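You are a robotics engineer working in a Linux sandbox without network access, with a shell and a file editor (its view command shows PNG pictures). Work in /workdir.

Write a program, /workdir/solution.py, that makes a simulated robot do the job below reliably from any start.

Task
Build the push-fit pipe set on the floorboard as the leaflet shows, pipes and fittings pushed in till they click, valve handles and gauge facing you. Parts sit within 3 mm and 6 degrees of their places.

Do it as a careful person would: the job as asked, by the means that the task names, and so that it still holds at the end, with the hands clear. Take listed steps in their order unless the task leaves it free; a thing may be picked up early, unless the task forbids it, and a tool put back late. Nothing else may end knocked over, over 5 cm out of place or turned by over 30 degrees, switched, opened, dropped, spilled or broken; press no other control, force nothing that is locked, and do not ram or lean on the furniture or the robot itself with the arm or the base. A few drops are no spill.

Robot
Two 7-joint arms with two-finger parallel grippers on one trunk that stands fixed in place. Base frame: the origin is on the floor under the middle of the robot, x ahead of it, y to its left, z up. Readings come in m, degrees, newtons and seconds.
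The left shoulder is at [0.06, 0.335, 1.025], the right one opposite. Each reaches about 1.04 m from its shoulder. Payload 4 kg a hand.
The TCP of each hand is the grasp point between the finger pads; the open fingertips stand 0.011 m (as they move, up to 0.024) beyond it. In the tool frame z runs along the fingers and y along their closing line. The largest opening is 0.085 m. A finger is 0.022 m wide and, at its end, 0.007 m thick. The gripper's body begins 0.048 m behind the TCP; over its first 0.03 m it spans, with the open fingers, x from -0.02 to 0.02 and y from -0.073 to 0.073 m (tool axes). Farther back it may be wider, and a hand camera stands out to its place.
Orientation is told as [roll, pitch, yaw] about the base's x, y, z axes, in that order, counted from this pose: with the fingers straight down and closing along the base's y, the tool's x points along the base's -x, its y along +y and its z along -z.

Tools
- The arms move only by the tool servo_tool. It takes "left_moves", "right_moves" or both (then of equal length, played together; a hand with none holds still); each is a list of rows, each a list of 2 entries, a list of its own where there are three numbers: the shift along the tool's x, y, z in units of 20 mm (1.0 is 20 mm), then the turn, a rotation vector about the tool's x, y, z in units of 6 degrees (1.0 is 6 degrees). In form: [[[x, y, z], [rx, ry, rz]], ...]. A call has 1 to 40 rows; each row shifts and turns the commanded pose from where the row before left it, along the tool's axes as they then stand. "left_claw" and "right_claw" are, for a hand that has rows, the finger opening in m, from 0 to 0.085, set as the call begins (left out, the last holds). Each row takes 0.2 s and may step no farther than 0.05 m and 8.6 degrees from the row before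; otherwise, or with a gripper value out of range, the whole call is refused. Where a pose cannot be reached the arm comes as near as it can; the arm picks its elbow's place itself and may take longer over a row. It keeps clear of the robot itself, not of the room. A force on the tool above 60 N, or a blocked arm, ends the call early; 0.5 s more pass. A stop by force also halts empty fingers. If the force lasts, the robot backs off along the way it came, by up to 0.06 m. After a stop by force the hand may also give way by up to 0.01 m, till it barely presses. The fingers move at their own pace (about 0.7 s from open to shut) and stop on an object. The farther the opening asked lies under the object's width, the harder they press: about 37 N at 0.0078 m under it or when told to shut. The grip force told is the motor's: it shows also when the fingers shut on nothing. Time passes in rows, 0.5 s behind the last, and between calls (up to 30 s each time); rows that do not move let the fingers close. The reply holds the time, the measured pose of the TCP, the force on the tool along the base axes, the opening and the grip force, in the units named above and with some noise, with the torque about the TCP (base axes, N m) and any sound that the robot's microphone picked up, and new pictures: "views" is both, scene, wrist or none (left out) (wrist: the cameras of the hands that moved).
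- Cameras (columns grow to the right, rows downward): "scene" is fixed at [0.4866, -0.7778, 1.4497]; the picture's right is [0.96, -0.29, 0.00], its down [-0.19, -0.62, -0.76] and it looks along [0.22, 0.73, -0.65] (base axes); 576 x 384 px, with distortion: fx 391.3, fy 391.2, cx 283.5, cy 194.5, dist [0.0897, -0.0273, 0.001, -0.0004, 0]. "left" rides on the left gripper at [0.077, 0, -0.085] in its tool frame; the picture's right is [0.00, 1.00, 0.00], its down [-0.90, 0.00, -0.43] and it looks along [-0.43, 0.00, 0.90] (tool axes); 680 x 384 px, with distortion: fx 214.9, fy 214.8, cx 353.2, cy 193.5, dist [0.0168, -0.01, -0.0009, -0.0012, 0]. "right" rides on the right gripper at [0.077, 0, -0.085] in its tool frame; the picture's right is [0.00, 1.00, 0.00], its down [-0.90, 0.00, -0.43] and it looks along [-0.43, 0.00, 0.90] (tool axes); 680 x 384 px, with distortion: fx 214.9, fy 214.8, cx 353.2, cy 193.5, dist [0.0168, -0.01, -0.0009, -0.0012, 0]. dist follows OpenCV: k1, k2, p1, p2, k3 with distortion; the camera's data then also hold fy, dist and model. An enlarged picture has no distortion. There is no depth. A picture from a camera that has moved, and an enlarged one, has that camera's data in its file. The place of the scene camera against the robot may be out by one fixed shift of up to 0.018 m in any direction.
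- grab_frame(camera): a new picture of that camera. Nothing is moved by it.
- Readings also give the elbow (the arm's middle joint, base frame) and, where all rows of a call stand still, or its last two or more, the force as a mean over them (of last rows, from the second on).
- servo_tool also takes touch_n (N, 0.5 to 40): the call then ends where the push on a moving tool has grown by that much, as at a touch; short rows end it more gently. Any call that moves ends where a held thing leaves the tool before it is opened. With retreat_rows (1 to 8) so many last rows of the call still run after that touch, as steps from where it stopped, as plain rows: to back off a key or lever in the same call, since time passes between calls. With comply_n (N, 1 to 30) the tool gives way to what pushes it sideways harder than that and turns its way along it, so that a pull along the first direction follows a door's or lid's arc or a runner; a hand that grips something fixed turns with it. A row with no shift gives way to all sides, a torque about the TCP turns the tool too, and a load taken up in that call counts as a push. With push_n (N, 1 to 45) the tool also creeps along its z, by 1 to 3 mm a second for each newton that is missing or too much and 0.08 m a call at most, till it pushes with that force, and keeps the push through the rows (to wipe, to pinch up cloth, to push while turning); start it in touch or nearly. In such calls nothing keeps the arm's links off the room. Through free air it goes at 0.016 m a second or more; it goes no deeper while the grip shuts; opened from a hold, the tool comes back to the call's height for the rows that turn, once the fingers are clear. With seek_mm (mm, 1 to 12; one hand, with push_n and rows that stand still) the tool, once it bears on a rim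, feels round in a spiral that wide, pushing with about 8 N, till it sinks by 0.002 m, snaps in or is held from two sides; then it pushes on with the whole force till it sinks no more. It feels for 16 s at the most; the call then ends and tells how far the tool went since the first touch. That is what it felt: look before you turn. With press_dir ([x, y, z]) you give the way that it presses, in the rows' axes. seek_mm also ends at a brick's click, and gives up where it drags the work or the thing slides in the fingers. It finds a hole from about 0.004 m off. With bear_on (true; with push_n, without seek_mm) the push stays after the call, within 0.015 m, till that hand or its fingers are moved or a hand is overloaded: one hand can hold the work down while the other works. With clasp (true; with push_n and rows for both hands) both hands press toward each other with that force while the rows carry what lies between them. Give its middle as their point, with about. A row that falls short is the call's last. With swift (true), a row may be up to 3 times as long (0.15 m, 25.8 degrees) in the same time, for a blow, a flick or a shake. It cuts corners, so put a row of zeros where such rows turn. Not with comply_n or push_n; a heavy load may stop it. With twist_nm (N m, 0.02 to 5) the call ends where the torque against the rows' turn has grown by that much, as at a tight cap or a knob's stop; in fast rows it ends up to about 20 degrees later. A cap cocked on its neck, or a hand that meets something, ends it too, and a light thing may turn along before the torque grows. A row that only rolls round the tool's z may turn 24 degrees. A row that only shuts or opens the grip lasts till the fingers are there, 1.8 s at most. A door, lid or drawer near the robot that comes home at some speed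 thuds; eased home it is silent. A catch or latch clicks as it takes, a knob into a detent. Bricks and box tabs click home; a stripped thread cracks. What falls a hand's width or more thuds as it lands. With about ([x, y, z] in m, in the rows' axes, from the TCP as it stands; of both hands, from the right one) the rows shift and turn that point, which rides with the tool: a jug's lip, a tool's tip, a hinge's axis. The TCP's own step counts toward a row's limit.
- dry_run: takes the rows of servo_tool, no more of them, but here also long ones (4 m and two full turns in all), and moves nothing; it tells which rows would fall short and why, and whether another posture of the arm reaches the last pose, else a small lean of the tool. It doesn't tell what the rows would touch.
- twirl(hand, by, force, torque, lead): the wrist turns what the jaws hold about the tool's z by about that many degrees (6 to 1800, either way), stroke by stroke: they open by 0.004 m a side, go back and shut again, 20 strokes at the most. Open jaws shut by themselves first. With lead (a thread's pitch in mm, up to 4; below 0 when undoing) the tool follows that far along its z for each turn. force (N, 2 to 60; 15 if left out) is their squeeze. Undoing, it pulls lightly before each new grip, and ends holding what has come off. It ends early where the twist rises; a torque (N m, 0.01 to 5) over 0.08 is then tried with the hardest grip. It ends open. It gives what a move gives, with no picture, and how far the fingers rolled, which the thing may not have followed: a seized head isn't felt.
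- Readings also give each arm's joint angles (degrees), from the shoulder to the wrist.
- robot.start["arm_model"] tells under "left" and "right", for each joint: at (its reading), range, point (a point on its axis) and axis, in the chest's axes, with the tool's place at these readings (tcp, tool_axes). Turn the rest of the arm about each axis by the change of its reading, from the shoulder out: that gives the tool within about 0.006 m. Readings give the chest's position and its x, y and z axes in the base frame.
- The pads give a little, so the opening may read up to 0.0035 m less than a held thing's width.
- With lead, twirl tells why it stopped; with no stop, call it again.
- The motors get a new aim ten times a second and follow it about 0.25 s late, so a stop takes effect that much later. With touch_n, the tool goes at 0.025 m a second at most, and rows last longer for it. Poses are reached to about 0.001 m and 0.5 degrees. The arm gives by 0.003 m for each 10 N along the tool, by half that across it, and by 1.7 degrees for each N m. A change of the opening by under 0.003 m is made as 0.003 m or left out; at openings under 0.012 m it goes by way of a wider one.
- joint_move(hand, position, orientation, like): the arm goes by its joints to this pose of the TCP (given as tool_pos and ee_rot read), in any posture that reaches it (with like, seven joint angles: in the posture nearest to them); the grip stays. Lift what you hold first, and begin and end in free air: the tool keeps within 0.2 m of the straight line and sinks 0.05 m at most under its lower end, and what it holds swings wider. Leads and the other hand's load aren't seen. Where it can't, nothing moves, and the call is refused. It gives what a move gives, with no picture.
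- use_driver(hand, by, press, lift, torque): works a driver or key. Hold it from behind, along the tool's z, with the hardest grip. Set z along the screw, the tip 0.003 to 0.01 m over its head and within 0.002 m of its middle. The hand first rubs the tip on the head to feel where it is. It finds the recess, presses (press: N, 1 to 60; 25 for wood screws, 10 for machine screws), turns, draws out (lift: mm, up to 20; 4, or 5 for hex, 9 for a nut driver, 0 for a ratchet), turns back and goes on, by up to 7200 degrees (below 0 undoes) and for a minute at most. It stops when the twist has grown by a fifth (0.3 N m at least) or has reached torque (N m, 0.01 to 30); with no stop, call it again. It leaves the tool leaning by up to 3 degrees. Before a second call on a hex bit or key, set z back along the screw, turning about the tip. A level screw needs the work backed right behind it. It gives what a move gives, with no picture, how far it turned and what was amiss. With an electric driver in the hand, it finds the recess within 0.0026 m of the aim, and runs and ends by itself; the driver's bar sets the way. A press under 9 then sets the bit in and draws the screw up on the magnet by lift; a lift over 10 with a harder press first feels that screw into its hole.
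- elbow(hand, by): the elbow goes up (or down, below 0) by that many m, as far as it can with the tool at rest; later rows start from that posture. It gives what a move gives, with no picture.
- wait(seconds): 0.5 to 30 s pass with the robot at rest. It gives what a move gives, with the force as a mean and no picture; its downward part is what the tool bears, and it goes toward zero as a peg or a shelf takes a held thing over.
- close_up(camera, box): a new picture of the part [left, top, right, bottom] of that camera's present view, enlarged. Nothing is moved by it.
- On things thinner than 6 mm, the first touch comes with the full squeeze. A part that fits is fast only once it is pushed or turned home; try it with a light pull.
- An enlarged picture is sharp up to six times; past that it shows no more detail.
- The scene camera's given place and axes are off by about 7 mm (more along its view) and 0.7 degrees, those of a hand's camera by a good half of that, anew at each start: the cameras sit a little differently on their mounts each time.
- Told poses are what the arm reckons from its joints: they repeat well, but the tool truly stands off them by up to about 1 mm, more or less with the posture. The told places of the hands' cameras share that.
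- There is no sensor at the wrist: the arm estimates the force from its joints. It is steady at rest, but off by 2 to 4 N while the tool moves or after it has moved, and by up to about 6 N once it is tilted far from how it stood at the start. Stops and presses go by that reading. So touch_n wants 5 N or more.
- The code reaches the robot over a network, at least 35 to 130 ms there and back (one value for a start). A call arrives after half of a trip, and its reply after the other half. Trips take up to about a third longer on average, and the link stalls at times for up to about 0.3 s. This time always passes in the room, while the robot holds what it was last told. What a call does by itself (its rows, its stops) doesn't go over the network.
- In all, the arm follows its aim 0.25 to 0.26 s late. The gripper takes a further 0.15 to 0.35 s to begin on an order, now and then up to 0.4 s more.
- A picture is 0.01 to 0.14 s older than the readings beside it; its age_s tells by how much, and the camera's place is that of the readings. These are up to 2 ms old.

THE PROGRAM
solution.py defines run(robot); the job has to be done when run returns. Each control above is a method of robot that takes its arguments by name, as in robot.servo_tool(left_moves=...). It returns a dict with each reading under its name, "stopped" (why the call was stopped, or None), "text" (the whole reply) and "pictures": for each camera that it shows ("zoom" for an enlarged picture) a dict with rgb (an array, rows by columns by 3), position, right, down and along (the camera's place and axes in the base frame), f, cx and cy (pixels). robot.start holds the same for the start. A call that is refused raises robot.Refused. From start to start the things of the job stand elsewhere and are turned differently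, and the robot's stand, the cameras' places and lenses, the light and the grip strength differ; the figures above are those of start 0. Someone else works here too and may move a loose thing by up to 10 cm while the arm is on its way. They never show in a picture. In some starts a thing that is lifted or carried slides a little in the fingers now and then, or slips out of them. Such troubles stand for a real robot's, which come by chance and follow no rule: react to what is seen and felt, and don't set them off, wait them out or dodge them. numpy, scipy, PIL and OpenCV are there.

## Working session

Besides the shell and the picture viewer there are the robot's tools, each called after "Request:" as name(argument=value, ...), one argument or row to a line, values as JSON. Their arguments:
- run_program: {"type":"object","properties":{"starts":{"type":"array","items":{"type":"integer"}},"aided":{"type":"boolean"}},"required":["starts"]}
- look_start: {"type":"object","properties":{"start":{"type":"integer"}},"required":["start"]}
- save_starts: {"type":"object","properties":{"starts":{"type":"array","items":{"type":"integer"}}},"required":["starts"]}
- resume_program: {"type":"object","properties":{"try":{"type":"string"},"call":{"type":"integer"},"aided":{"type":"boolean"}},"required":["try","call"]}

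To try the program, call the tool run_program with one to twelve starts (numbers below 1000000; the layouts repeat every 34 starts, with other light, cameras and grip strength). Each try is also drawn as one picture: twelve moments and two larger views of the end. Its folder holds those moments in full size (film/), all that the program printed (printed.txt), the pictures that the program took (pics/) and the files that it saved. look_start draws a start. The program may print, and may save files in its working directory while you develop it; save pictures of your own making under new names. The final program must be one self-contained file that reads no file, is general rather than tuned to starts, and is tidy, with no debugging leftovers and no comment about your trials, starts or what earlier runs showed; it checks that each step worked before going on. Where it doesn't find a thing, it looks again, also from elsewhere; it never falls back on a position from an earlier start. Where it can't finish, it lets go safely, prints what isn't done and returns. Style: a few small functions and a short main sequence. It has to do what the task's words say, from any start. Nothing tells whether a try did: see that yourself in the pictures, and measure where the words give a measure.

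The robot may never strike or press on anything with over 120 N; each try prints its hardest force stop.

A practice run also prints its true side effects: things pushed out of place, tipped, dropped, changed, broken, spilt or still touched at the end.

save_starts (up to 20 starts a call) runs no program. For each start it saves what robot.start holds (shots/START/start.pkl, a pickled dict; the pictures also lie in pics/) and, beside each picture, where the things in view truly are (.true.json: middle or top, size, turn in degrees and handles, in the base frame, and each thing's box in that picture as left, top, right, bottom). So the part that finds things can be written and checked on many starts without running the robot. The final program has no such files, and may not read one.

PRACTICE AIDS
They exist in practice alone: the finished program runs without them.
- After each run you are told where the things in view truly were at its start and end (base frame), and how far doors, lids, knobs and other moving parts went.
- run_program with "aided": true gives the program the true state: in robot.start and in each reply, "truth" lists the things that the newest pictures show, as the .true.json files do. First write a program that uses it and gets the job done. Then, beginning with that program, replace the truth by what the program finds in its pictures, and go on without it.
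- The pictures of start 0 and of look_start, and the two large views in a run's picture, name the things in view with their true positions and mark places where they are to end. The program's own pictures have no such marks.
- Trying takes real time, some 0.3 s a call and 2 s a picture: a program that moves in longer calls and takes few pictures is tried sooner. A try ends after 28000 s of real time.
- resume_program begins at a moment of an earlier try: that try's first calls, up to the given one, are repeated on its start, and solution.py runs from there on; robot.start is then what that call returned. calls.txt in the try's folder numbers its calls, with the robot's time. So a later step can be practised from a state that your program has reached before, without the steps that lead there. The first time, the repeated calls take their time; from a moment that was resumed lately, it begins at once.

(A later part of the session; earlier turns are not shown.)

```bash
cd /workdir && cat src/e_arm.py src/f_bench.py
```

```text
# ---------------------------------------------------------------- an arm

STILL = [[0, 0, 0], [0, 0, 0]]


def rows_between(A, B, step):
    """The rows that take the tool straight from one pose to another."""
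    poses = way(A, B, step)
    moves = [inv(before) @ after for before, after in zip(poses, poses[1:])]
    return [[(D[:3, 3] / 0.02).tolist(), (np.degrees(turn_between(np.eye(4), D)) / 6).tolist()]
            for D in moves]


class Arm:
    """One arm with its hand and camera.

    held is the thing in the hand, in the tool frame; parted is where the last one left the
    hand; balked are the poses at which the arm has had trouble.
    """

    def __init__(self, robot, side):
        start = robot.start
        self.robot, self.side, self.outward = robot, side, 1 if side == 'left' else -1
        self.shoulder = (np.array(start['arm_model'][side]['point'][1]) @ start['chest axes']
                         + start['chest position'])
        self.lens, self.mount = start['pictures'][side], NOMINAL_MOUNT
        self.screens, self.wood = [], None
        self.held, self.parted, self.clicked, self.balked = None, None, False, []
        self.read(start)

    def read(self, reply):
        side = self.side
        self.tool = pose(reply[f'{side}_tool_pos'], *reply[f'{side}_ee_rot']) @ FINGERS_DOWN
        self.opening, self.joints = reply[f'{side}_grip_width'], reply[f'{side}_joint angles']
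        self.stopped = reply['stopped']
        self.clicked |= 'snap' in reply['text']

    def call(self, control, **arguments):
        try:
            return getattr(self.robot, control)(**arguments)
        except self.robot.Refused as refusal:
            raise Trouble(f'{control} was refused: {refusal}') from refusal

    def balk(self, goal, why):
        self.balked.append(goal)
        raise Trouble(f'the {self.side} hand {why}')

    @property
    def part(self):
        """The pose of the held part in the base frame."""
        return self.tool @ self.held.T

    @property
    def wound_up(self):
        return min(self.joints[1], self.joints[5]) < 5 or max(np.abs(self.joints[::2])) > 90

    def unwind(self):
        """Takes the plain posture, with the elbow up, where the tool stands."""
        turn = Rotation.from_matrix((self.tool @ FINGERS_DOWN)[:3, :3])
        with tolerated():
            self.read(self.call('joint_move', hand=self.side, position=self.tool[:3, 3].tolist(),
                                orientation=turn.as_euler('xyz', degrees=True).tolist(),
                                like=[0, 20, 0, 95, 0, 40, 0]))

    def servo(self, rows, claw=None, **how):
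        if claw is not None:
            how[f'{self.side}_claw'] = float(np.clip(claw, 0, WIDEST))
        self.read(self.call('servo_tool', **{f'{self.side}_moves': rows}, **how))
        if self.held and (self.opening < self.held.kind.width - 8 * MM
                          or 'left the tool' in str(self.stopped)):
            name, self.parted, self.held = self.held.kind.name, self.tool[:3, 3], None
            raise Trouble(f'the {name} slipped out of the fingers')

    def move(self, goal, step=0.035, **how):
        """Goes straight to the pose, through free air."""
        rows = rows_between(self.tool, goal, step) + [STILL] * 2
        for i in range(0, len(rows), 40):
            self.servo(rows[i:i + 40], **how)
            if self.stopped:
                self.balk(goal, f'was stopped: {self.stopped}')
        if norm(self.tool[:3, 3] - goal[:3, 3]) > 0.01 or angle_between(self.tool, goal) > 6:
            self.balk(goal, f'does not reach {np.round(goal[:3, 3], 2)}')

    def rise(self, by):
        self.move(shifted(self.tool, UP * by), step=0.02)

    def feel(self, goal):
        """Goes slowly towards the pose till it touches something: how far it stays short."""
        self.servo(rows_between(self.tool, goal, 0.005)[:40], touch_n=8)
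        return norm(self.tool[:3, 3] - goal[:3, 3])

    def press(self, *forces):
        """Presses straight down, giving way sideways, with one force after the other.

        It eases off at a click or after the last.
        """
        down = (-self.tool[2, :3]).tolist()
        for force in forces:
            if not self.clicked:
                self.servo([STILL] * 10, push_n=force, comply_n=3, press_dir=down)
        self.servo([STILL] * 5, push_n=1, comply_n=2, press_dir=down)

    def set_fingers(self, opening):
        if self.held:
            self.parted, self.held = self.tool[:3, 3], None
        self.servo([STILL], claw=opening)

    def picture(self, point, size):
        """An enlarged picture round the point that is so many m high."""
        q = apply(inv(self.tool @ self.mount), point)
        full, f = np.array(self.lens['rgb'].shape[1::-1]), self.lens['f']
        half = full / 2 * np.clip(f * size / q[2] / full[1], 1 / 6, 1)
        middle = np.clip(q[:2] / q[2] * f + (self.lens['cx'], self.lens['cy']), half, full - half)
        box = np.round(np.r_[middle - half, middle + half]).astype(int).tolist()
        return self.call('close_up', camera=self.side, box=box)['pictures']['zoom']

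    def look(self, point, size):
        screens = [(self.tool, hand_boxes(self.opening)), *self.screens]
        return View(self.picture(point, size), self.tool @ self.mount, screens, self.wood)

    def wake(self):
        """Brings the camera on top, over the bench, and finds how it sits on the hand."""
        goal = leaning((0.6, 0.3 * self.outward, max(self.tool[2, 3], 1.0)))
        joints = self.robot.start['arm_model'][self.side]
        wound = joints['at'][-1] * np.dot(joints['axis'][-1], joints['tool_axes'][2])
        roll = (heading(goal[:3, 0] @ self.tool[:3, :3]) + wound + 180) % 360 - 180 - wound
        self.servo([[[0, 0, 0], [0, 0, roll / 6 / 16]]] * 16, claw=WIDEST)
        for back in (0, 0.03, -0.03):
            self.move(shifted(goal, (-back, 0, 0)))
            pictures = [self.picture(apply(self.tool, (0, y, -0.006)), size)
                        for y, size in ((0, 1), (-0.04, 0.046), (0.04, 0.046))]
            score, mount = camera_mount(pictures, self.opening)
            if score > 0.5:
                self.mount = mount
                return
        raise Trouble(f'the {self.side} camera does not show its own fingers')


# ---------------------------------------------------------------- the bench

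OVERHEAD = 0.33  # the camera's height over the bench when it looks for parts
EITHER_SIDE = (-0.03, 0.06), (-0.09, -0.06)
DEPTH = 0.18  # how far the bench is free behind the board's middle


def find_board(arms):
    """The pose of the board's top, from the whole pictures of both hands."""
    for shift in ((0, 0, 0), (0.03, 0, 0.06), (-0.05, 0, -0.03)):
        views = []
        for arm in arms:
            arm.move(shifted(arm.tool, shift))
            views.append(arm.look(apply(arm.tool @ arm.mount, UP), 9))
        x, y, height = views[0].eye
        starts = [slide(views[0], BOARD, pose((x + 0.1, y, height - depth), yaw=yaw), 1)[0]
                  for depth in np.geomspace(0.22, 0.48, 24) for yaw in range(-12, 13, 3)]
        score, T = best_of(fit(views, BOARD, start.T, (20, 20, 20, 0.01, 0.01, 5))
                           for start in sorted(starts, key=lambda start: -start.score)[:4])
        if score > 0.4:
            return T
    raise Trouble('the floorboard is not in sight')


def cells(points):
    """The places of these points on a map of the room that has a cell for each square cm."""
    return tuple(np.clip(np.round(points[:, :2] / 0.01).astype(int) + (0, 100), 0, 199).T)


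class Bench:
    """What is known of the board, of the parts built on it and of the loose parts.

    Parts of the upset kinds may have fallen over.
    """

    def __init__(self, arms, steps):
        self.arms, self.steps, self.board = arms, steps, find_board(arms)
        self.built, self.loose, self.racks, self.upset = [], [], [], set()
        views = self.tour((0, 0))
        self.board = fit(views, BOARD, self.board, (5, 5, 5, 0.01, 0.01, 1)).T
        for view in views:
            self.notice(view)
        self.racks = [rack for kinds in (PIPES, INSERTS, (LOOP,)) for rack in self.racks_of(kinds)]
        for arm in arms:
            arm.screens = [(self.board, BOARD.solids[1].core)]
            arm.screens += [(np.eye(4), rack.core) for rack in self.racks]

    @property
    def top(self):
        return self.board[2, 3] - BOARD_HEIGHT

    @property
    def wanted(self):
        return [step.kind for step in self.steps[len(self.built):]]

    @property
    def build(self):
        """The board with the parts on it, as one model in the base frame."""
        parts = [solid for thing in self.built for solid in thing.kind.model.solids_at(thing.T)]
        return Model(BOARD.solids_at(self.board) + parts)

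    def racks_of(self, kinds):
        """The box that encloses the rack of these kinds, if they have been seen."""
        count = sum(kind in kinds for kind in self.wanted)
        skins = [skin_of(thing) for thing in self.loose if thing.kind in kinds][:count]
        if skins:
            low, high = np.vstack(skins).min(0) - 0.012, np.vstack(skins).max(0) + 0.012
            low[2], high[2] = self.top, self.top + kinds[0].raised + kinds[0].sunk
            yield Block(low / MM, high / MM)

    def obstacles(self):
        return np.vstack([self.build.skin, apply(self.board, LEAFLET_ROOM.skin),
                          *(rack.skin for rack in self.racks), *map(skin_of, self.loose)])

    def hop(self, arm, goal, **how):
        """Takes the hand up, across over all that is in between, and down to the pose."""
        points, relief = self.obstacles(), np.full((200, 200), self.top)
        np.maximum.at(relief, cells(points), points[:, 2])
        relief = cv2.dilate(relief, np.ones((9, 9), np.uint8))
        load = np.vstack([hand_points(arm.opening)] + ([skin_of(arm.held)] if arm.held else []))
        height = 0.018 + max((relief[cells(apply(T, load))] - load @ T[2, :3]).max()
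                             for T in way(arm.tool, goal, 0.02))
        if height > arm.tool[2, 3] + 0.005:
            arm.rise(height - arm.tool[2, 3])
        if height > goal[2, 3] + 0.005:
            arm.move(shifted(goal, UP * (height - goal[2, 3])), **how)
        arm.move(goal, **how)

    def park(self, arm):
        goal = leaning((0.6, 0.42 * arm.outward, self.top + 0.32))
        if norm(arm.tool[:3, 3] - goal[:3, 3]) > 0.02 or angle_between(arm.tool, goal) > 10:
            self.hop(arm, goal)
            if arm.wound_up:
                arm.unwind()

    def travel(self, arm, goal, **how):
        """Gets the other arm out of the way and takes this one to the pose."""
        self.park(next(other for other in self.arms if other is not arm))
        self.hop(arm, goal, **how)

    def overlook(self, point, offset=(-0.06, 0), size=0.3):
        """A view of the point, from high above a place that is so far off it."""
        arm = min(self.arms, key=lambda arm: norm(arm.shoulder - point))
        if arm.wound_up:
            self.park(arm)
        x, y = point[:2] + offset
        eye = np.clip(x, *self.board[0, 3] + (-0.2, 0.06)), y, self.top + OVERHEAD
        tool = leaning((0, 0, 0))
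        self.travel(arm, shifted(tool, eye - apply(tool, arm.mount[:3, 3])), claw=WIDEST)
        view = arm.look(point, size)
        arm.wood = view.wood
        return view

    def tour(self, offset):
        """Views of the whole bench on both sides of the board."""
        middle = np.r_[self.board[:2, 3] + offset, self.top]
        return [self.overlook(middle + (x, y * arm.outward, 0), (-0.08, 0)) for arm in self.arms
                for x, y in ((-0.06, 0.42), (0.1, 0.42), (0.1, 0.2), (-0.06, 0.2))]

    def standing(self, view, kind):
        """The loose parts of this kind that stand in the view."""
        model, build = kind.model.masked(kind.sunk), self.build
        for guess in standing_guesses(view, kind, self.top + kind.raised):
            crown = apply(guess, ring(kind.width / 2, kind.height))
            if (guess[0, 3] < self.board[0, 3] + DEPTH and view.tint(model, guess) > 0.2
                    and build.shows(crown, view.eye).mean() > 0.7):
                reach = 0.012 if kind is LOOP else 0.004
                score, T = locate(view, model, [guess], reach, at_rest(kind, 20))
                yield Thing(kind, T, score * min(1, view.tint(model, T) / 0.7))

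    def notice(self, view):
        """Brings the list of loose parts up to date: those of them that the view shows."""
        def top(thing):
            return apply(thing.T, UP * thing.kind.height)

        def faded(thing):
            in_sight = view.sees(np.array([middle_of(thing), top(thing)])).all()
            return thing._replace(score=thing.score * (0.85 if in_sight else 1))

        seen = [thing for kind in dict.fromkeys(self.wanted) for thing in self.standing(view, kind)]
        seen = sift(seen, lambda a, b: norm(view.project(top(a)) - view.project(top(b))) < 8)
        self.loose = sift(seen + [faded(thing) for thing in self.loose], overlap)
        return [thing for thing in seen if any(same(thing, other) for other in self.loose)]

    def forget(self, thing):
        self.loose = [other for other in self.loose if not same(thing, other)]

    def study(self, kind, point):
        """The loose part of this kind, if any, that two close looks show at this point."""
        views = [self.overlook(point, offset, 0.1 + 0.8 * kind.size) for offset in EITHER_SIDE]
        thing = examine(views, kind, point)
        built = any(norm(middle_of(other) - middle_of(thing)) < 0.008 for other in self.built)
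        if thing.score > 0.5 and not built:
            self.forget(thing)
            self.loose.append(thing)
            yield thing

    def comb(self, kind, views, near):
        """The parts of this kind that are found where the views show its colour."""
        axes = np.arange(-0.21, DEPTH, 0.004), np.arange(-0.62, 0.62, 0.004), np.r_[-52:40:7] * MM
        grid = apply(self.board, np.stack(np.meshgrid(*axes, indexing='ij'), -1))
        known = [apply(self.board, LEAFLET_ROOM.skin), *map(skin_of, self.loose + self.built)]
        likely = sorted(islice(blots(views, kind, known, grid), 15),
                        key=lambda blot: (0.15 + norm((blot[0] - near)[:2])) / blot[1])
        for point, _ in likely[:5]:
            yield from self.study(kind, point)

    def hunt(self, kind, point):
        """The parts of this kind, fallen over or not, that have newly come near this point."""
        point = np.r_[point[:2], self.top]
        yield from self.comb(kind, [self.overlook(point, side, 0.4) for side in EITHER_SIDE], point)

    def search(self, kind, near):
        """Looks ever wider for loose parts of this kind, by choice those near this point."""
        def ranked(things):
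            return sorted((thing for thing in things if thing.kind is kind), key=lambda thing:
                          0.3 * norm(middle_of(thing) - near) - min(thing.score, 0.7))

        for arm in self.arms:
            point, arm.parted = arm.parted, None
            if point is not None:
                self.upset.add(kind)
                yield from self.hunt(kind, point)
        for offset in (None, (0, 0), (0.04, 0.07), (-0.04, -0.07)):
            views = self.tour(offset) if offset else []
            for view in views:
                self.notice(view)
            for known in ranked(self.loose):
                for thing in ranked(self.notice(self.overlook(known.T[:3, 3]))):
                    yield from self.study(kind, middle_of(thing)) if kind in self.upset else [thing]
                self.forget(known)
                yield from self.hunt(kind, middle_of(known))
            if views:
                yield from self.comb(kind, views, near)
```

```bash
cd /workdir && cat src/g_plan.py
```

```text
# ---------------------------------------------------------------- choosing a grasp

LEEWAY = 0.016  # how much wider than a part the fingers open
LEANS = 25, 35, 45, 15, 55, 5
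HEADINGS = sorted(range(-90, 91, 15), key=abs)

Plan = namedtuple('Plan', 'cost arm T grasp direct', defaults=[False])


def cheapest(plans, extra):
    """The plan that costs least, with an extra cost that is reckoned only where it may matter."""
    best = Plan(np.inf, None, None, None)
    for plan in sorted(plans, key=lambda plan: plan.cost):
        if plan.cost < best.cost:
            best = min(best, plan._replace(cost=plan.cost + extra(plan)), key=lambda plan: plan.cost)
    return best


def over(value, limit=0):
    return max(0, value - limit)


def strain(arm, tool):
    """Grows where the arm, coming down to this pose, is stretched, folded or twisted."""
    lean, yaw, roll = stance(tool)
    wrist = apply(tool, (0, 0, -0.31)) - arm.shoulder
    reach = over(max(norm(wrist), norm(wrist + UP * 0.1)), 0.69) + over(0.3, norm(wrist))
    balks = sum(norm(T[:3, 3] - tool[:3, 3]) < 0.15 and angle_between(T, tool) < 20
                for T in arm.balked)
    return (reach / 0.004 + abs(yaw) / 30 + over(abs(yaw), 105) + abs(roll) / 8
            + over(lean, 70) + over(-40, lean) + over(0, lean) / 15 + 4 * balks)


def cramp(bench, points, tool, kind, margin):
    """Grows where the open hand, coming down to this pose, gets near the bench or the points."""
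    opening = kind.width + LEEWAY
    lowest = apply(tool, hand_points(opening))[:, 2].min()
    points = points[(points[:, 2] > lowest) & (norm(points - tool[:3, 3], axis=1) < 0.33)]
    room = min(clearance(shifted(tool, UP * up), opening, points) for up in (0, 0.01, 0.02, 0.04))
    return (over(margin, room) + 4 * over(0.002, room) + 5 * over(bench.top + 0.001, lowest)) / MM


def seating(bench, arm, step, grasp):
    """The best of the poses that the part may have in its seat, when it is held by this grasp."""
    kind, points = step.kind, bench.build.skin
    poses = [bench.board @ step.seat @ pose(yaw=yaw) for yaw in HEADINGS[:1 if kind.faces else 7]]
    return cheapest((Plan(strain(arm, T @ grasp), arm, T, grasp) for T in poses), lambda plan:
                    cramp(bench, points, shifted(plan.T, UP * kind.drop) @ grasp, kind, 0.004))


def spins(T):
    """Turns round a part's axis, beginning with one at which the pads close level."""
    return heading(T[2, :3] + (0.01, 0, 0)) + np.arange(0, 360, 15)


def direct_plans(bench, step, thing):
    """The ways to take a standing part such that it can be fitted as it is held."""
    kind = thing.kind
    yaws = (0, -30, 30) if kind in VALVES else (0,)
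    for arm, lean, grip, yaw in product(bench.arms, LEANS, kind.grips, yaws):
        tool = leaning((0, 0, 0), lean)
        corner = apply(tool, (-0.011, 0, fingertip(kind.width)))
        grasp = pose(yaw=yaw) @ shifted(tool, ((lean - 40) / 5 * MM, 0, grip) - corner)
        cost = (0.4 * LEANS.index(lean) + 1.5 * (grip > kind.grips[0])
                + 5 * abs(arm.shoulder[1] - thing.T[1, 3]) + seating(bench, arm, step, grasp).cost)
        for spin in [0] if kind.faces else spins(thing.T):
            T = thing.T @ pose(yaw=spin)
            yield Plan(cost + strain(arm, T @ grasp), arm, T, grasp, direct=True)


def resting_poses(kind, grasp):
    """The turns in which a part so held may be put down, each with the work that it leaves."""
    square = pose(yaw=-90 - heading(grasp[:3, 1]))
    for tip, yaw in product(range(-70, 71, 10) if kind in COLLARS else (0, -90, 90), HEADINGS):
        R = pose(yaw=yaw) @ pose(pitch=tip) @ square
        if kind in COLLARS:
            yield abs(tip) / 10, R
        elif tip:
            yield 10 + abs(heading(-R[:3, 2])) / 10, R
        else:
            yield kind.faces * over(abs(heading(R[:3, 0])), 30) / 10, R


def rescue_plans(bench, thing):
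    """The ways to take a part of any tilt, in order to put it down better."""
    kind, T = thing.kind, thing.T
    holds = [kind.model.pivot, kind.middle, 2 * kind.middle - kind.model.pivot]
    for spin, lean in product((0, 180) if kind is LOOP else spins(T), range(-180, 180, 10)):
        turn = pose(yaw=spin) @ leaning((0, 0, 0), lean)
        if (np.abs(stance(T @ turn) - (15, 0, 0)) > (55, 105, 25)).any():
            continue
        pad = np.array([0, 0, fingertip(kind.width) - 0.012])
        to_corner = np.array([-0.011 * np.sign((T @ turn)[2, 0]), 0, 0.012])
        for arm in bench.arms:
            spot = apply(bench.board, (-0.1, 0.25 * arm.outward, -0.03))
            left = min(work + strain(arm, shifted(R @ turn, spot))
                       for work, R in resting_poses(kind, turn))
            left += 5 * abs(arm.shoulder[1] - T[1, 3])
            for (i, hold), share in product(enumerate(holds[:1 if kind is LOOP else 3]),
                                            (0, 0.4, 0.6, 0.75)):
                grasp = shifted(turn, hold - apply(turn, pad + share * to_corner))
                yield Plan(8 + left + i + 4 * share + strain(arm, T @ grasp), arm, T, grasp)


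def plan_for(bench, step, thing):
    """The arm and the grasp with which the thing is best taken."""
    def extra(plan):
        return cramp(bench, points, plan.T @ plan.grasp, thing.kind, 0.007)

    points = bench.obstacles()
    best = cheapest(direct_plans(bench, step, thing) if tilt(thing.T) < 30 else [], extra)
    return best if best.cost < 15 else cheapest([best, *rescue_plans(bench, thing)], extra)


def resting_place(bench, arm):
    """The pose, on a free spot of the bench, in which the held part is best put down."""
    kind, grasp, points, plans = arm.held.kind, inv(arm.held.T), bench.obstacles(), []
    spots = apply(bench.board, [(x, y * arm.outward, 0.001 - BOARD_HEIGHT)
                                for x in (-0.11, -0.07, -0.02) for y in np.arange(0, 0.5, 0.06)])
    crowding = [over(0.06 + kind.size / 2, norm(points[:, :2] - spot[:2], axis=1).min()) / 0.003
                for spot in spots]
    for work, R in resting_poses(kind, grasp):
        foot = apply(R, kind.model.skin)[:, 2].min()
        fall = over(foot, apply(R @ grasp, hand_points(kind.width))[:, 2].min() - 0.002)
        for spot, crowd in zip(spots, crowding):
            T = shifted(R, spot - apply(R, kind.middle) * (1, 1, 0) + UP * (fall - foot))
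            plans.append(Plan(work + crowd + fall / 0.003 + strain(arm, T @ grasp), arm, T, grasp))
    return cheapest(plans, lambda plan: cramp(bench, points, plan.T @ grasp, kind, 0.015)).T
```

```bash
cd /workdir && cat src/h_work.py
```

```text
# ---------------------------------------------------------------- handling a part

def headroom(kind, T, tool):
    """How far the hand must rise for its fingertips to be well over the part at the pose T."""
    return (apply(T, kind.model.skin)[:, 2].max() + 0.015
            - apply(tool, hand_points(kind.width))[:, 2].min())


def measure(arm, kind, model, T):
    """The match of a part that should be at the pose T, right under the hand."""
    view = arm.look(apply(T, model.pivot), 0.12 if kind is LOOP else 0.075)
    guesses, give = [shifted(T, UP * up * MM) for up in (0, -4, 4, 8, 12)], at_rest(kind, 3)
    return wiggle([view], model, locate(view, model, guesses, 0.005, give), give, T)


def pick(bench, kind, plan):
    """Takes a last look at the part, closes the fingers on it and lifts it."""
    _, arm, T, grasp, _ = plan
    above = UP * headroom(kind, T, T @ grasp)
    bench.travel(arm, shifted(T @ grasp, above), claw=kind.width + LEEWAY)
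    score, T = measure(arm, kind, kind.model.masked(kind.sunk * (tilt(T) < 30)), T)
    if score < 0.45:
        arm.balk(plan.T @ grasp, f'does not see the {kind.name} where it was')
    arm.move(shifted(T @ grasp, above))
    if arm.feel(T @ grasp) > 0.004:
        arm.balk(T @ grasp, f'met something on its way to the {kind.name}')
    arm.set_fingers(0)
    if not -0.007 < arm.opening - kind.width < 0.004:
        arm.set_fingers(kind.width + LEEWAY)
        arm.balk(T @ grasp, f'missed the {kind.name}')
    bench.forget(Thing(kind, T, score))
    held = inv(arm.tool) @ T
    arm.held = Thing(kind, shifted(held, apply(held, kind.model.pivot) * (0, -1, 0)), score)
    out = T[:3, 2] if tilt(T) < 35 else UP
    arm.move(shifted(arm.tool, out * (kind.sunk + 0.01)), step=0.007)


def inspect(arm):
    """Measures how the part sits in the fingers, where it may have slid."""
    kind, T = arm.held.kind, arm.part
    pivot, give = apply(T, kind.model.pivot), (3, 0.3, 2, *kind.play)
    view = arm.look(pivot, 0.1 if kind is LOOP else 0.025 + kind.width)
    guesses = [shifted(turned(T, arm.tool[:3, 1] * np.radians(tip), pivot), UP * up * MM)
               for tip in (0, -7, 7, -14, 14) for up in (0, -4, -8, -12, 4)]
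    score, T = wiggle([view], kind.model, locate(view, kind.model, guesses, 0.005, give), give, T)
    if score < 0.35:
        arm.balk(arm.tool, f'does not see the {kind.name} clearly in its fingers')
    arm.held = Thing(kind, inv(arm.tool) @ T, score)


def let_go(arm, kind, T):
    """Opens the fingers and draws the hand up, clear of the part at the pose T."""
    arm.set_fingers(kind.width + LEEWAY - 0.003)
    arm.rise(headroom(kind, T, arm.tool))


def set_down(bench, arm):
    """Puts the held part on the bench, as nearly upright as the hand can bring it."""
    kind, T = arm.held.kind, resting_place(bench, arm)
    bench.travel(arm, shifted(T, UP * 0.025) @ inv(arm.held.T))
    with tolerated():
        inspect(arm)
    arm.move(shifted(T, UP * 0.012) @ inv(arm.held.T))
    arm.feel(shifted(T, UP * -0.004) @ inv(arm.held.T))
    let_go(arm, kind, T)


# ---------------------------------------------------------------- fitting a part

def aim(bench, arm, step, seat):
    """The seat's pose, set right by a look at the mouth that the part is to enter."""
    wide = step.kind is LOOP or step.host is BOARD
    view = arm.look(apply(seat, UP * step.depth), 0.1 if wide else 0.06)
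    score, T = locate(view, step.host, [bench.board], 0.004, (3, 3, 0.3, 0.01, 0.01, 0.05))
    if score < 0.4:
        arm.balk(arm.tool, f'does not see the place for the {step.kind.name} clearly')
    return T @ inv(bench.board) @ seat


def square_up(arm, seat):
    """Turns a valve that rests on its pipe to face front, since the click will lock it."""
    for _ in range(3):
        inspect(arm)
        askew = turn_between(arm.part, seat)[2]
        if abs(askew) < np.radians(1.5):
            return
        arm.move(turned(arm.tool, UP * askew, seat[:3, 3]))


def enter(arm, step, seat):
    """Brings the held part over the mouth, down into it and home."""
    def tool(height):
        return seat @ pose(UP * height) @ inv(arm.held.T)

    kind = step.kind
    arm.move(tool(step.depth + 0.015))
    inspect(arm)
    arm.move(tool(step.depth + 0.004), step=0.006)
    short = arm.feel(tool(kind.drop - 0.003 * kind.clicks))
    if short > step.depth - kind.drop - 0.006:
        arm.balk(arm.tool, f'did not get the {kind.name} in')
    if kind in VALVES and not arm.clicked:
        square_up(arm, seat)
    if kind.clicks:
        arm.press(26, 32, 40)
    elif short > 0.003:
        arm.press(8)


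def press_on(bench, arm, kind, T):
    """Pushes a part that stands too high with the tips of the half-shut fingers."""
    opening, tool = 0.55 * kind.width, leaning((0, 0, 0), 30)
    corner = apply(tool, (-0.008, 0, fingertip(opening)))
    tool = shifted(tool, apply(T, UP * kind.height) - corner)
    bench.travel(arm, shifted(tool, UP * 0.015), claw=opening)
    arm.feel(shifted(tool, UP * -0.008))
    arm.press(*((26, 32, 40) if kind.clicks else (10,)))
    arm.move(shifted(arm.tool, UP * 0.035), claw=kind.width + LEEWAY)


def settle(bench, arm, step, seat):
    """Makes sure that the part, now let go, is home."""
    kind = step.kind
    model = kind.model.masked(covers=step.host.solids_at(inv(step.seat)))
    for slack in (0.003, 0.004, 0.005):
        score, T = measure(arm, kind, model, seat)
        if arm.clicked or (score > 0.45 and not kind.clicks and T[2, 3] < seat[2, 3] + slack):
            return
        if score > 0.45:
            press_on(bench, arm, kind, T)
        else:
            arm.move(shifted(arm.tool, (-0.01, 0, 0.015)))
    raise Trouble(f'the {kind.name} is not home')


def place(bench, arm, step):
    """Fits the held part in its seat and lets go of it."""
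    seat = seating(bench, arm, step, inv(arm.held.T)).T
    bench.travel(arm, seat @ pose((-0.045, 0, step.depth + 0.02)) @ inv(arm.held.T))
    inspect(arm)
    seat, arm.clicked = aim(bench, arm, step, seat), False
    try:
        enter(arm, step, seat)
    except Trouble as trouble:
        if arm.held and not arm.clicked:
            raise
        print(trouble)
    let_go(arm, step.kind, seat)
    settle(bench, arm, step, seat)
    bench.built.append(Thing(step.kind, bench.board @ step.seat, 1))
    arm.parted = None


# ---------------------------------------------------------------- the job

def build(bench, step):
    """Does one step of the leaflet, and tries again where something goes wrong."""
    tries = 0
    for arm in bench.arms:
        arm.balked = []
    for _ in range(15):
        arm = next((arm for arm in bench.arms if arm.held), None)
        with tolerated():
            if not arm:
                thing = next(bench.search(step.kind, apply(bench.board, step.seat[:3, 3])), None)
                if not thing:
                    break
                plan = plan_for(bench, step, thing)
                arm, tries = plan.arm, 3 * plan.direct
                pick(bench, step.kind, plan)
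            elif arm.wound_up:
                bench.park(arm)
            tries -= 1
            if tries >= 0:
                place(bench, arm, step)
                return
            set_down(bench, arm)
    raise Trouble(f'the {step.kind.name} could not be fitted')


def withdraw(bench):
    """Puts down what a hand still holds and takes both hands away from the work."""
    for arm in bench.arms:
        with tolerated():
            if arm.held:
                set_down(bench, arm)
        with tolerated():
            bench.park(arm)


def run(robot):
    arms, steps, bench = [Arm(robot, side) for side in ('left', 'right')], leaflet(), None
    with tolerated():
        for arm in arms:
            arm.wake()
        bench = Bench(arms, steps)
        for step in steps:
            build(bench, step)
    if bench:
        withdraw(bench)
    missing = [step.kind.name for step in steps[len(bench.built) if bench else 0:]]
    print('not fitted: ' + ', '.join(missing) if missing else 'the pipe set is built')
```

```bash
cd /workdir && cat dev/hook.py dev/drop2.py dev/lib.py dev/t17.py dev/mk_ex.py; ls runs | tail -20
```

```text
# ================================================================ development hook
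import pickle as _pk, time as _tm, sys as _sys, builtins as _bi
np.set_printoptions(precision=3, suppress=True, linewidth=170)
class _Rec:
    def __init__(s, robot):
        s._r, s.start, s.Refused, s.n, s.last = robot, robot.start, robot.Refused, 0, robot.start
        s.f = open('rec.pk', 'wb'); s.put('start', {}, robot.start)
    def put(s, name, k, r):
        r = dict(r)
        r['pictures'] = {c: {**p, 'rgb': cv2.imencode('.png', p['rgb'])[1]} for c, p in r.get('pictures', {}).items()}
        _pk.dump((name, k, r), s.f); s.f.flush()
    def __getattr__(s, name):
        def call(**k):
            r = getattr(s._r, name)(**k); s.n += 1; s.put(name, k, r); s.last = r
            return r
        return call
_LOG = None
def _log(*a):
    _bi.print('%4d' % ROBOT.n, *a, file=_LOG, flush=True)
def print(*a):
    _bi.print('[%d]' % ROBOT.n, *a); _log('***', *a)
def _d(A, B, pivot=(0, 0, 0)):
    D = inv(A) @ B
    return 'd%s r%s' % (np.round((apply(D, pivot) - pivot) * 1000, 1), np.round(np.degrees(Rotation.from_matrix(D[:3, :3]).as_rotvec()), 1))
_FITS = []
def _st(T): return 'l%.0f y%.0f r%.0f' % tuple(stance(T))
def _tr(kind, p):
    names = {'thin collar': 'thin pipe collar', 'wide collar': 'wide pipe collar', 'thin insert': 'thin pipe insert', 'wide insert': 'wide pipe insert', 'stop end': 'push-fit stop end',
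             'red valve': 'red service valve', 'blue valve': 'blue service valve', 'gauge loop': 'copper test loop'}
    c = [t for t in ROBOT.last.get('truth') or [] if t['name'] == names.get(kind.name, kind.name)]
    if not c: return ''
    t = min(c, key=lambda t: norm(np.array(t['centre']) - p))
    return 'TRUE off %s tilt %.0f yaw %.0f' % (np.round((p - t['centre']) * 1000), t.get('tilt', 0), t['yaw'])
def _wrap():
    g = globals()
    def wrap(owner, name, text):
        f = owner[name] if isinstance(owner, dict) else getattr(owner, name)
        def w(*a, **k):
            t0 = _tm.process_time(); r = f(*a, **k); t = text(r, *a, **k); dt = _tm.process_time() - t0
            if t: _log(t + (' (%.0fs)' % dt if dt > 3 else ''))
            return r
        owner.__setitem__(name, w) if isinstance(owner, dict) else setattr(owner, name, w)
    def keep(who, view, model, T0, m):
        if 'KEEP' in g: _FITS.append((ROBOT.n, who, ROBOT.last, view, model, T0, m))
        return '   %-8s %.2f %s' % (who, m.score, _d(T0, m.T, model.pivot))
    def who(): return _sys._getframe(3).f_code.co_name
    def who2():
        f = _sys._getframe(3)
        while f.f_code.co_name in ('measure', 'w'): f = f.f_back
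        return f.f_code.co_name
    wrap(g, 'locate', lambda r, view, model, guesses, *a: keep('aim', view, model, guesses[0], r) if who() == 'aim' else '')
    wrap(g, 'wiggle', lambda r, views, model, m, give, near: keep(who2(), views[0], model, near, r))
    wrap(g, 'examine', lambda r, views, kind, p: keep('examine', views[1], kind.model, r.T, Match(r.score, r.T))[:16] + ' %s seed %s at %s tilt %.0f %s' % (
        kind.name, np.round(p * 1000), np.round(middle_of(r) * 1000), tilt(r.T), _tr(kind, middle_of(r))))
    F = lambda arm: 'F%s' % np.array(ROBOT.last[arm.side + '_ft_force'])
    Z = lambda arm: 'foot%s' % np.round(arm.part[:3, 3] * 1000, 1) if arm.held else ''
    wrap(Arm, 'feel', lambda r, arm, goal, **k: '   feel short %.1f %s %s %s' % (r * 1000, 'touch' if arm.stopped else '', F(arm), Z(arm)))
    wrap(Arm, 'press', lambda r, arm, *f, **k: '   press clicks %d %s %s %s' % (arm.clicked, F(arm), Z(arm), arm.stopped or ''))
    wrap(Arm, 'set_fingers', lambda r, arm, o: '   fingers %.1f' % (arm.opening * 1000))
    wrap(Arm, 'unwind', lambda r, arm: '   unwind %s' % np.round(arm.joints))
    wrap(g, 'camera_mount', lambda r, *a: 'mount %.2f %s' % (r.score, _d(NOMINAL_MOUNT, r.T)))
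    wrap(g, 'plan_for', lambda r, bench, step, thing: '%s at %s score %.2f tilt %.0f: %s %s cost %.1f %s' % (
        thing.kind.name, np.round(middle_of(thing) * 1000), thing.score, tilt(thing.T), r.arm.side, 'direct' if r.direct else 'RESCUE', r.cost, _st(r.T @ r.grasp)))
    wrap(g, 'resting_place', lambda r, bench, arm: '   set down at %s tilt %.0f %s' % (np.round(r[:3, 3] * 1000), tilt(r), _st(r @ inv(arm.held.T))))
_wrap()
_run = run
def run(robot):
    global ROBOT, _LOG
    _LOG = open('log.txt', 'w')
    ROBOT = _Rec(robot); t0 = _tm.process_time()
    try: _run(ROBOT)
    finally: print('cpu %.0f s' % (_tm.process_time() - t0))


# forced drops: each first pick from step FIRST on is dropped with chance P
import random as _random
_P, _FIRST = 0.55, (0, 0, 4, 8, 12)
def _run(robot):
    rnd = _random.Random(int(abs(robot.start['left_tool_pos'][0] * 1e4 + robot.start['right_tool_pos'][1] * 1e5)))
    first = rnd.choice(_FIRST); state = {'left': None}
    move = Arm.move
    def mv(arm, goal, step=0.035, **how):
        if arm.held and state['left'] is not None:
            rows = rows_between(arm.tool, goal, step); t = len(rows) * 0.2 + 0.9
            if t > state['left']:
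                n = int(np.clip(state['left'] / 0.2, 1, len(rows))); state['left'] = None
                arm.servo(rows[:n]); kind = arm.held.kind
                arm.held = None; arm.parted = arm.tool[:3, 3]
                arm.servo([STILL] * 2, claw=min(WIDEST, kind.width + 0.02))
                _log('DROP', kind.name, np.round(arm.tool[:3, 3], 3))
                raise Trouble(f'forced drop of the {kind.name}')
            state['left'] -= t
        move(arm, goal, step, **how)
    Arm.move = mv
    feel = Arm.feel
    def fl(arm, goal):
        if arm.held and arm.held.kind is VALVES[0] and _sys._getframe(1).f_code.co_name == 'enter':
            goal = turned(goal, UP * np.radians(7), arm.part[:3, 3]); arm.move(turned(arm.tool, UP * np.radians(7), arm.part[:3, 3]))
        return feel(arm, goal)
    Arm.feel = fl
    arms, steps = [Arm(robot, side) for side in ('left', 'right')], leaflet()
    for arm in arms:
        arm.wake()
    bench = Bench(arms, steps)
    for i, step in enumerate(steps):
        state['left'] = rnd.uniform(1.0, 4.5) if i >= first and rnd.random() < _P else None
        try:
            build(bench, step)
        except Trouble as t:
            print('FAILED', t); withdraw(bench)
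            if step.kind in PIPES or step.kind in VALVES: break
            bench.built.append(Thing(step.kind, bench.board @ step.seat, 1))
    withdraw(bench)
import glob,pickle,sys,time,json
for f in sorted(glob.glob(__import__('os').environ.get('SRC','/workdir/src')+'/*.py')): exec(compile(open(f).read(),f,'exec'))
np.set_printoptions(precision=3,suppress=True,linewidth=170)
def ld(f): return pickle.load(open(f,'rb'))
def TT(p,R): T=np.eye(4); T[:3,:3]=R; T[:3,3]=p; return T
def draw(pic,view,model,T,col=(0,255,0),im=None):
    im=pic['rgb'][:384,:680,::-1].copy() if im is None else im
    px,n=view.trace(view.outline(model,T),T)
    for u in px: cv2.circle(im,tuple(np.round(u*8).astype(int)),8,col,-1,cv2.LINE_AA,3)
    return im
def sheet(ims,n,out='/workdir/pics/m.png',scale=1):
    H=max(i.shape[0] for i in ims);W=max(i.shape[1] for i in ims)
    ims=[np.pad(i,((0,H-i.shape[0]),(0,W-i.shape[1]),(0,0))) for i in ims]
    while len(ims)%n: ims.append(np.zeros_like(ims[0]))
    m=np.vstack([np.hstack(ims[i:i+n]) for i in range(0,len(ims),n)])
    cv2.imwrite(out,cv2.resize(m,None,fx=scale,fy=scale,interpolation=cv2.INTER_AREA) if scale!=1 else m)
def label(im,t): cv2.putText(im,t,(3,14),0,0.5,(0,0,0),3); cv2.putText(im,t,(3,14),0,0.5,(0,255,255),1); return im
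def show(T): return 'at %s rpy %s'%(np.round(T[:3,3]*1000,2),np.round(Rotation.from_matrix(T[:3,:3]).as_euler('xyz',degrees=True),2))
def records(d):
    out=[]
    with open(f'/workdir/runs/{d}/rec.pk','rb') as f:
        while True:
            try: out.append(pickle.load(f))
            except (EOFError,pickle.UnpicklingError): return out
def decoded(r):
    r=dict(r); r['pictures']={c:{**p,'rgb':cv2.imdecode(p['rgb'],1)} for c,p in r['pictures'].items()}; return r
def tru(r,name):
    return [(t['centre'],t['yaw'],t.get('tilt'),t['foot_top_z']) for t in (r.get('truth') or []) if name in t['name']]
"""examine on collected cases"""
exec(open('/workdir/dev/lib.py').read())
from multiprocessing import Pool
K={k.name:k for k in (*PIPES,*COLLARS,*INSERTS,STOP_END,*VALVES,LOOP)}
def mk(v): return View({**v[0],'rgb':cv2.imdecode(v[0]['rgb'],1)},*v[1:])
E=[e for f in sys.argv[1].split(',') for e in ld(f) if (len(sys.argv)<3 or any(a in e['name']+' %s:%d'%(e['d'],e['n']) for a in sys.argv[2].split(',')))]
def one(e):
    cv2.setNumThreads(1); k=K[e['name']]; vs=[mk(v) for v in e['views']]; t0=time.process_time()
    b=examine(vs,k,e['seed']); t=e['truth']; c=apply(b.T,k.middle+([-0.007,0,0] if k in VALVES else 0))
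    bad=(b.score<0.6 or abs(tilt(b.T)-t['tilt'])>4 or norm(c-t['centre'])>0.003) if t else b.score>0.4
    txt='%s %d %-14s score %.2f (%.2f) tilt %3.0f '%(e['d'],e['n'],k.name,b.score,e['score'],tilt(b.T))+('true %3.0f err %s seed %s'%(t['tilt'],np.round((c-t['centre'])*1000),np.round((e['seed']-t['centre'])*1000)) if t else 'no truth')
    ims=[label(draw({'rgb':v.rgb},v,k.model,b.T)[:,148:532].copy(),'%s %d %.2f'%(e['d'],e['n'],b.score)) for v in vs]
    return bad,txt,ims,time.process_time()-t0
if __name__=='__main__':
    with Pool(2) as p: R=p.map(one,E,1)
    for r in R:
        if r[0] or len(R)<12: print(r[1])
    print(len(R),'cases',sum(r[0] for r in R),'bad; mean time %.1f'%np.mean([r[3] for r in R]))
    ims=[i for r in R if r[0] or len(R)<9 for i in r[2]]
    if ims: sheet(ims[:24],4 if len(ims)<17 else 6,scale=0.9 if len(ims)<17 else 0.7)
"""collects the examine cases of runs into one pickle: python mk_ex.py out.pk run..."""
exec(open('/workdir/dev/replay.py').read())
import io,re
from multiprocessing import Pool
def one(d):
    cv2.setNumThreads(1)
    def main(robot):
        arms=[Arm(robot,s) for s in ('left','right')]
        for a in arms: a.wake()
        return Bench(arms,leaflet())
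    b=replay(d,log=io.StringIO(),main=main); arms={a.side:a for a in b.arms}
    L={n:(s,p,tool,op,tr) for n,s,p,tool,op,tr,box in looks(d)}; ns=sorted(L); out=[]
    for line in open(f'/workdir/runs/{d}/log.txt'):
        m=re.match(r' *(\d+) +examine +([\d.]+) (.*) seed \[(.*?)\] at',line)
        if not m: continue
        n=int(m[1]); vs=[]
        for i in (ns[ns.index(n)-1],n):
            s,p,tool,op,tr=L[i]; a=arms[s]
            vs.append(({**p,'rgb':cv2.imencode('.png',p['rgb'])[1]},tool@a.mount,[(tool,hand_boxes(op)),*a.screens],a.wood))
        seed=np.array(m[4].split(),float)*MM
        ts=[t for t in (L[n][4] or [])+(L[ns[ns.index(n)-1]][4] or []) if KINDS[t['name']].name==m[3] and norm(np.array(t['centre'])[:2]-seed[:2])<0.06]
        out.append(dict(d=d,n=n,name=m[3],seed=seed,score=float(m[2]),views=vs,truth=min(ts,key=lambda t:norm(t['centre']-seed),default=None)))
    return out
if __name__=='__main__':
    with Pool(2) as p: R=sum(p.map(one,sys.argv[2:],1),[])
    pickle.dump(R,open(sys.argv[1],'wb')); print(len(R))
021_start2
021_start3
021_start5
021_start6
021_start8
021_start9
022_start34
022_start35
022_start36
022_start37
022_start38
022_start39
023_start34
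023_start41
024_start35
024_start36
024_start37
024_start38
024_start39
024_start40
```

View /workdir/pics/m.png

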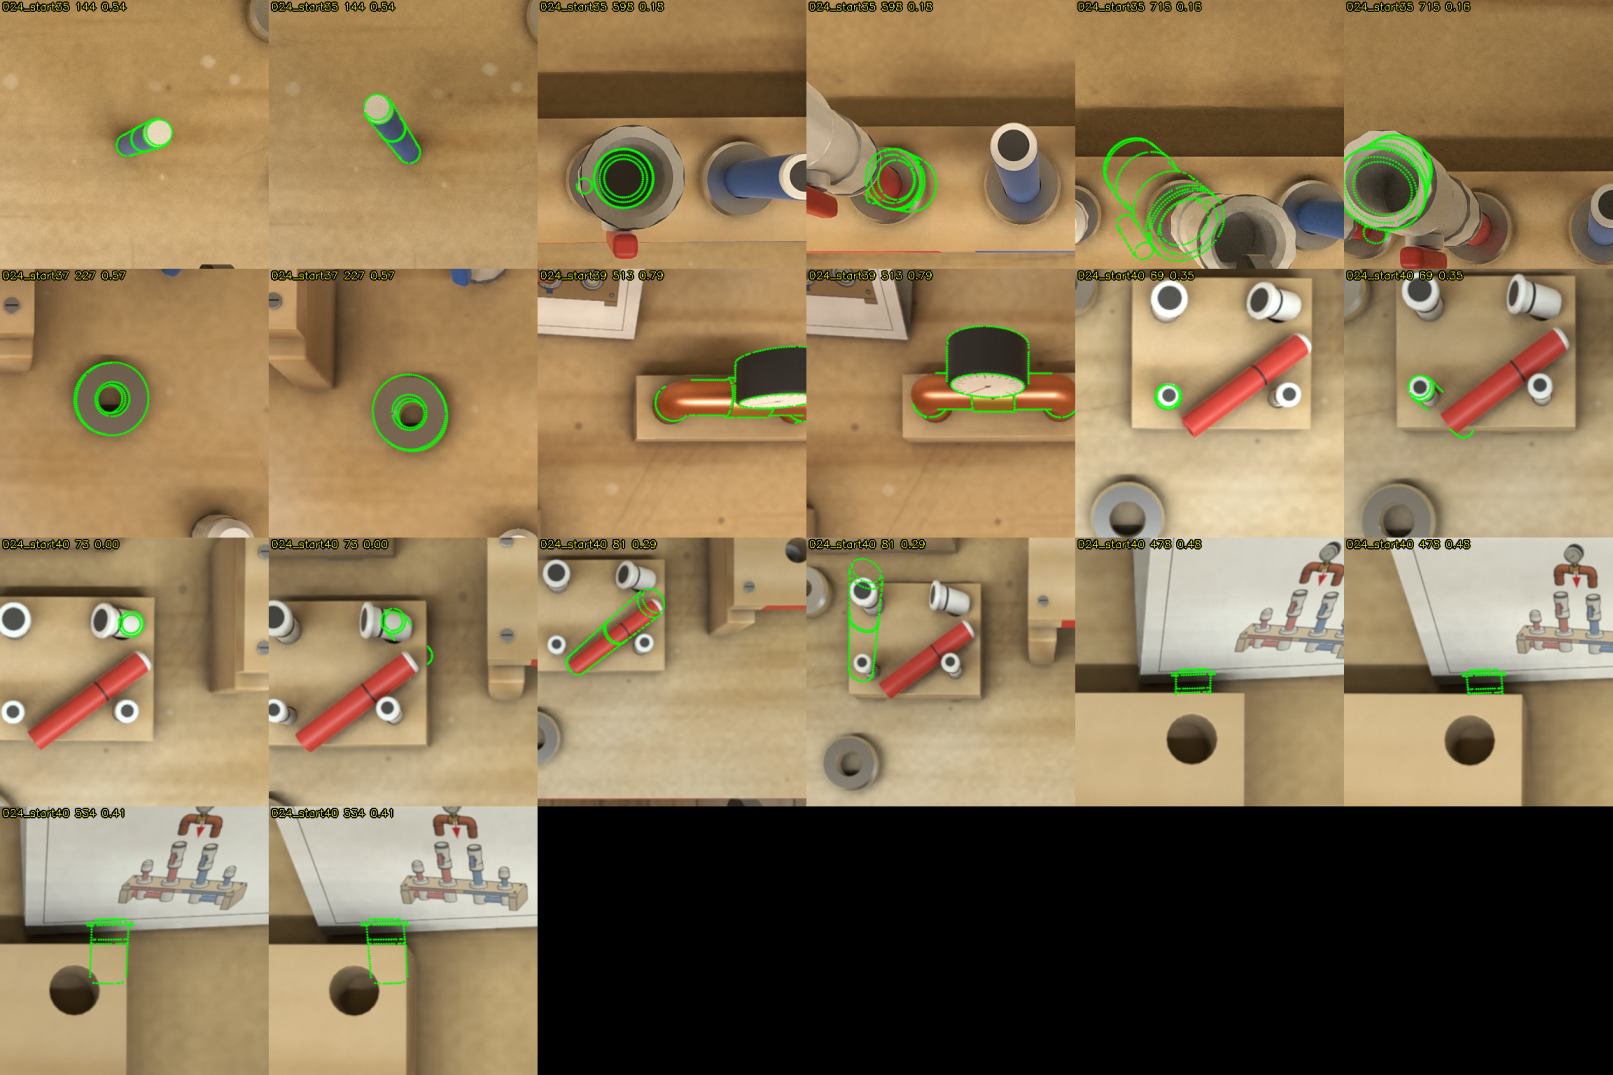

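```bash
cd /workdir && awk '$1>=100 && $1<=215' runs/024_start35/log.txt | cut -c1-170
```

```text
 100    fingers 34.7
 102    settle   0.88 d[-0.1 -0.1  0.2] r[-0. -0.  0.]
 105 thin blue pipe at [775. 314. 790.] score 0.54 tilt 0: left direct cost 0.5 l35 y0 r-0
 107    pick     0.90 d[-0.9 -0.2  0. ] r[-0. -0. -0.]
 109    feel short 0.5  F[0.2 1.9 0.4] 
 110    fingers 14.7
 112 *** the thin blue pipe slipped out of the fingers
 120    examine  0.76 thin blue pipe seed [703. 306. 746.] at [690. 314. 747.] tilt 89 TRUE off [-2.  1. -1.] tilt 90 yaw -117
 120 thin blue pipe at [690. 314. 747.] score 0.76 tilt 89: left RESCUE cost 21.6 l-19 y-27 r0
 123    pick     0.71 d[ 0.2  0.  -0.2] r[-0.  0.  0.]
 125    feel short 1.0  F[ 0.8  1.2 -0.4] 
 126    fingers 14.7
 127    set down at [635. 450. 743.] tilt 0 l70 y-0 r-0
 131    inspect  0.92 d[0.2 0.3 1.6] r[-0.   0.3  0. ]
 133    feel short 4.7 touch F[0.7 0.7 3.8] foot[634.6 450.5 743.5]
 134    fingers 27.5
 144    examine  0.54 thin blue pipe seed [639. 450. 767.] at [634. 450. 785.] tilt 180 TRUE off [-0. -1.  1.] tilt 180 yaw -137
 144 thin blue pipe at [634. 450. 785.] score 0.54 tilt 180: left RESCUE cost 22.6 l70 y-79 r-0
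 146    pick     0.86 d[-0.1  0.4  0.2] r[ 0.  0. -0.]
 148    feel short 0.8  F[ 2.1 -0.7 -0.7] 
 149    fingers 14.7
 150    set down at [679. 450. 758.] tilt 90 l-20 y0 r0
 152    inspect  0.82 d[-0.  -0.1  0.6] r[ 0.1 -0.1  0. ]
 154    feel short 0.8  F[0.1 0.  3.4] foot[678.7 449.8 754.8]
 155    fingers 28.5
 164    examine  0.90 thin blue pipe seed [651. 450. 746.] at [634. 449. 747.] tilt 90 TRUE off [ 0. -1. -0.] tilt 90 yaw -89
 164 thin blue pipe at [634. 449. 747.] score 0.90 tilt 90: left RESCUE cost 12.3 l70 y1 r0
 166    pick     0.87 d[-1.1 -0.2  0.6] r[0. 0. 0.]
 168    feel short 0.7  F[-0.2  2.   0.4] 
 169    fingers 14.4
 170    set down at [595. 450. 741.] tilt 0 l-20 y-0 r-0
 173    inspect  0.67 d[0.5 0.  0.2] r[ 0. -2.  0.]
 175    feel short 3.9  F[1.1 0.5 6.9] foot[594.8 450.  741.2]
 176    fingers 27.5
 185    examine  0.89 thin blue pipe seed [599. 450. 795.] at [598. 450. 784.] tilt 0 TRUE off [-0. -1. -0.] tilt 0 yaw -133
 185 thin blue pipe at [598. 450. 784.] score 0.89 tilt 0: left direct cost 1.2 l35 y-6 r-0
 187    pick     0.93 d[-0.1 -0.  -0.6] r[-0. -0. -0.]
 189    feel short 0.5  F[0.9 1.5 1.3] 
 190    fingers 14.7
 195    inspect  0.86 d[0.1 0.  0.3] r[-0.  -0.1 -0. ]
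 196    aim      0.89 d[-0.2 -0.2 -0.8] r[ 0.  0. -0.]
 198    inspect  0.89 d[-0.  -0.   0.1] r[ 0.   0.1 -0. ]
 200    feel short 4.5  F[0.  2.3 5.3] foot[ 704.6 -148.6  765. ]
 202    press clicks 1 F[ 3.4 -1.2  3.7] foot[ 704.7 -148.4  763.8] 
 203    fingers 27.5
 205    settle   0.90 d[ 0.1 -0.2 -0.2] r[0. 0. 0.]
 208 thin collar at [724. 349. 745.] score 0.74 tilt 0: left direct cost 0.6 l25 y-0 r0
 211    pick     0.83 d[-0.6 -0.  -0. ] r[-0.  0. -0.]
 213    feel short 1.2  F[1.7 0.9 1.8] 
 214    fingers 40.8
```

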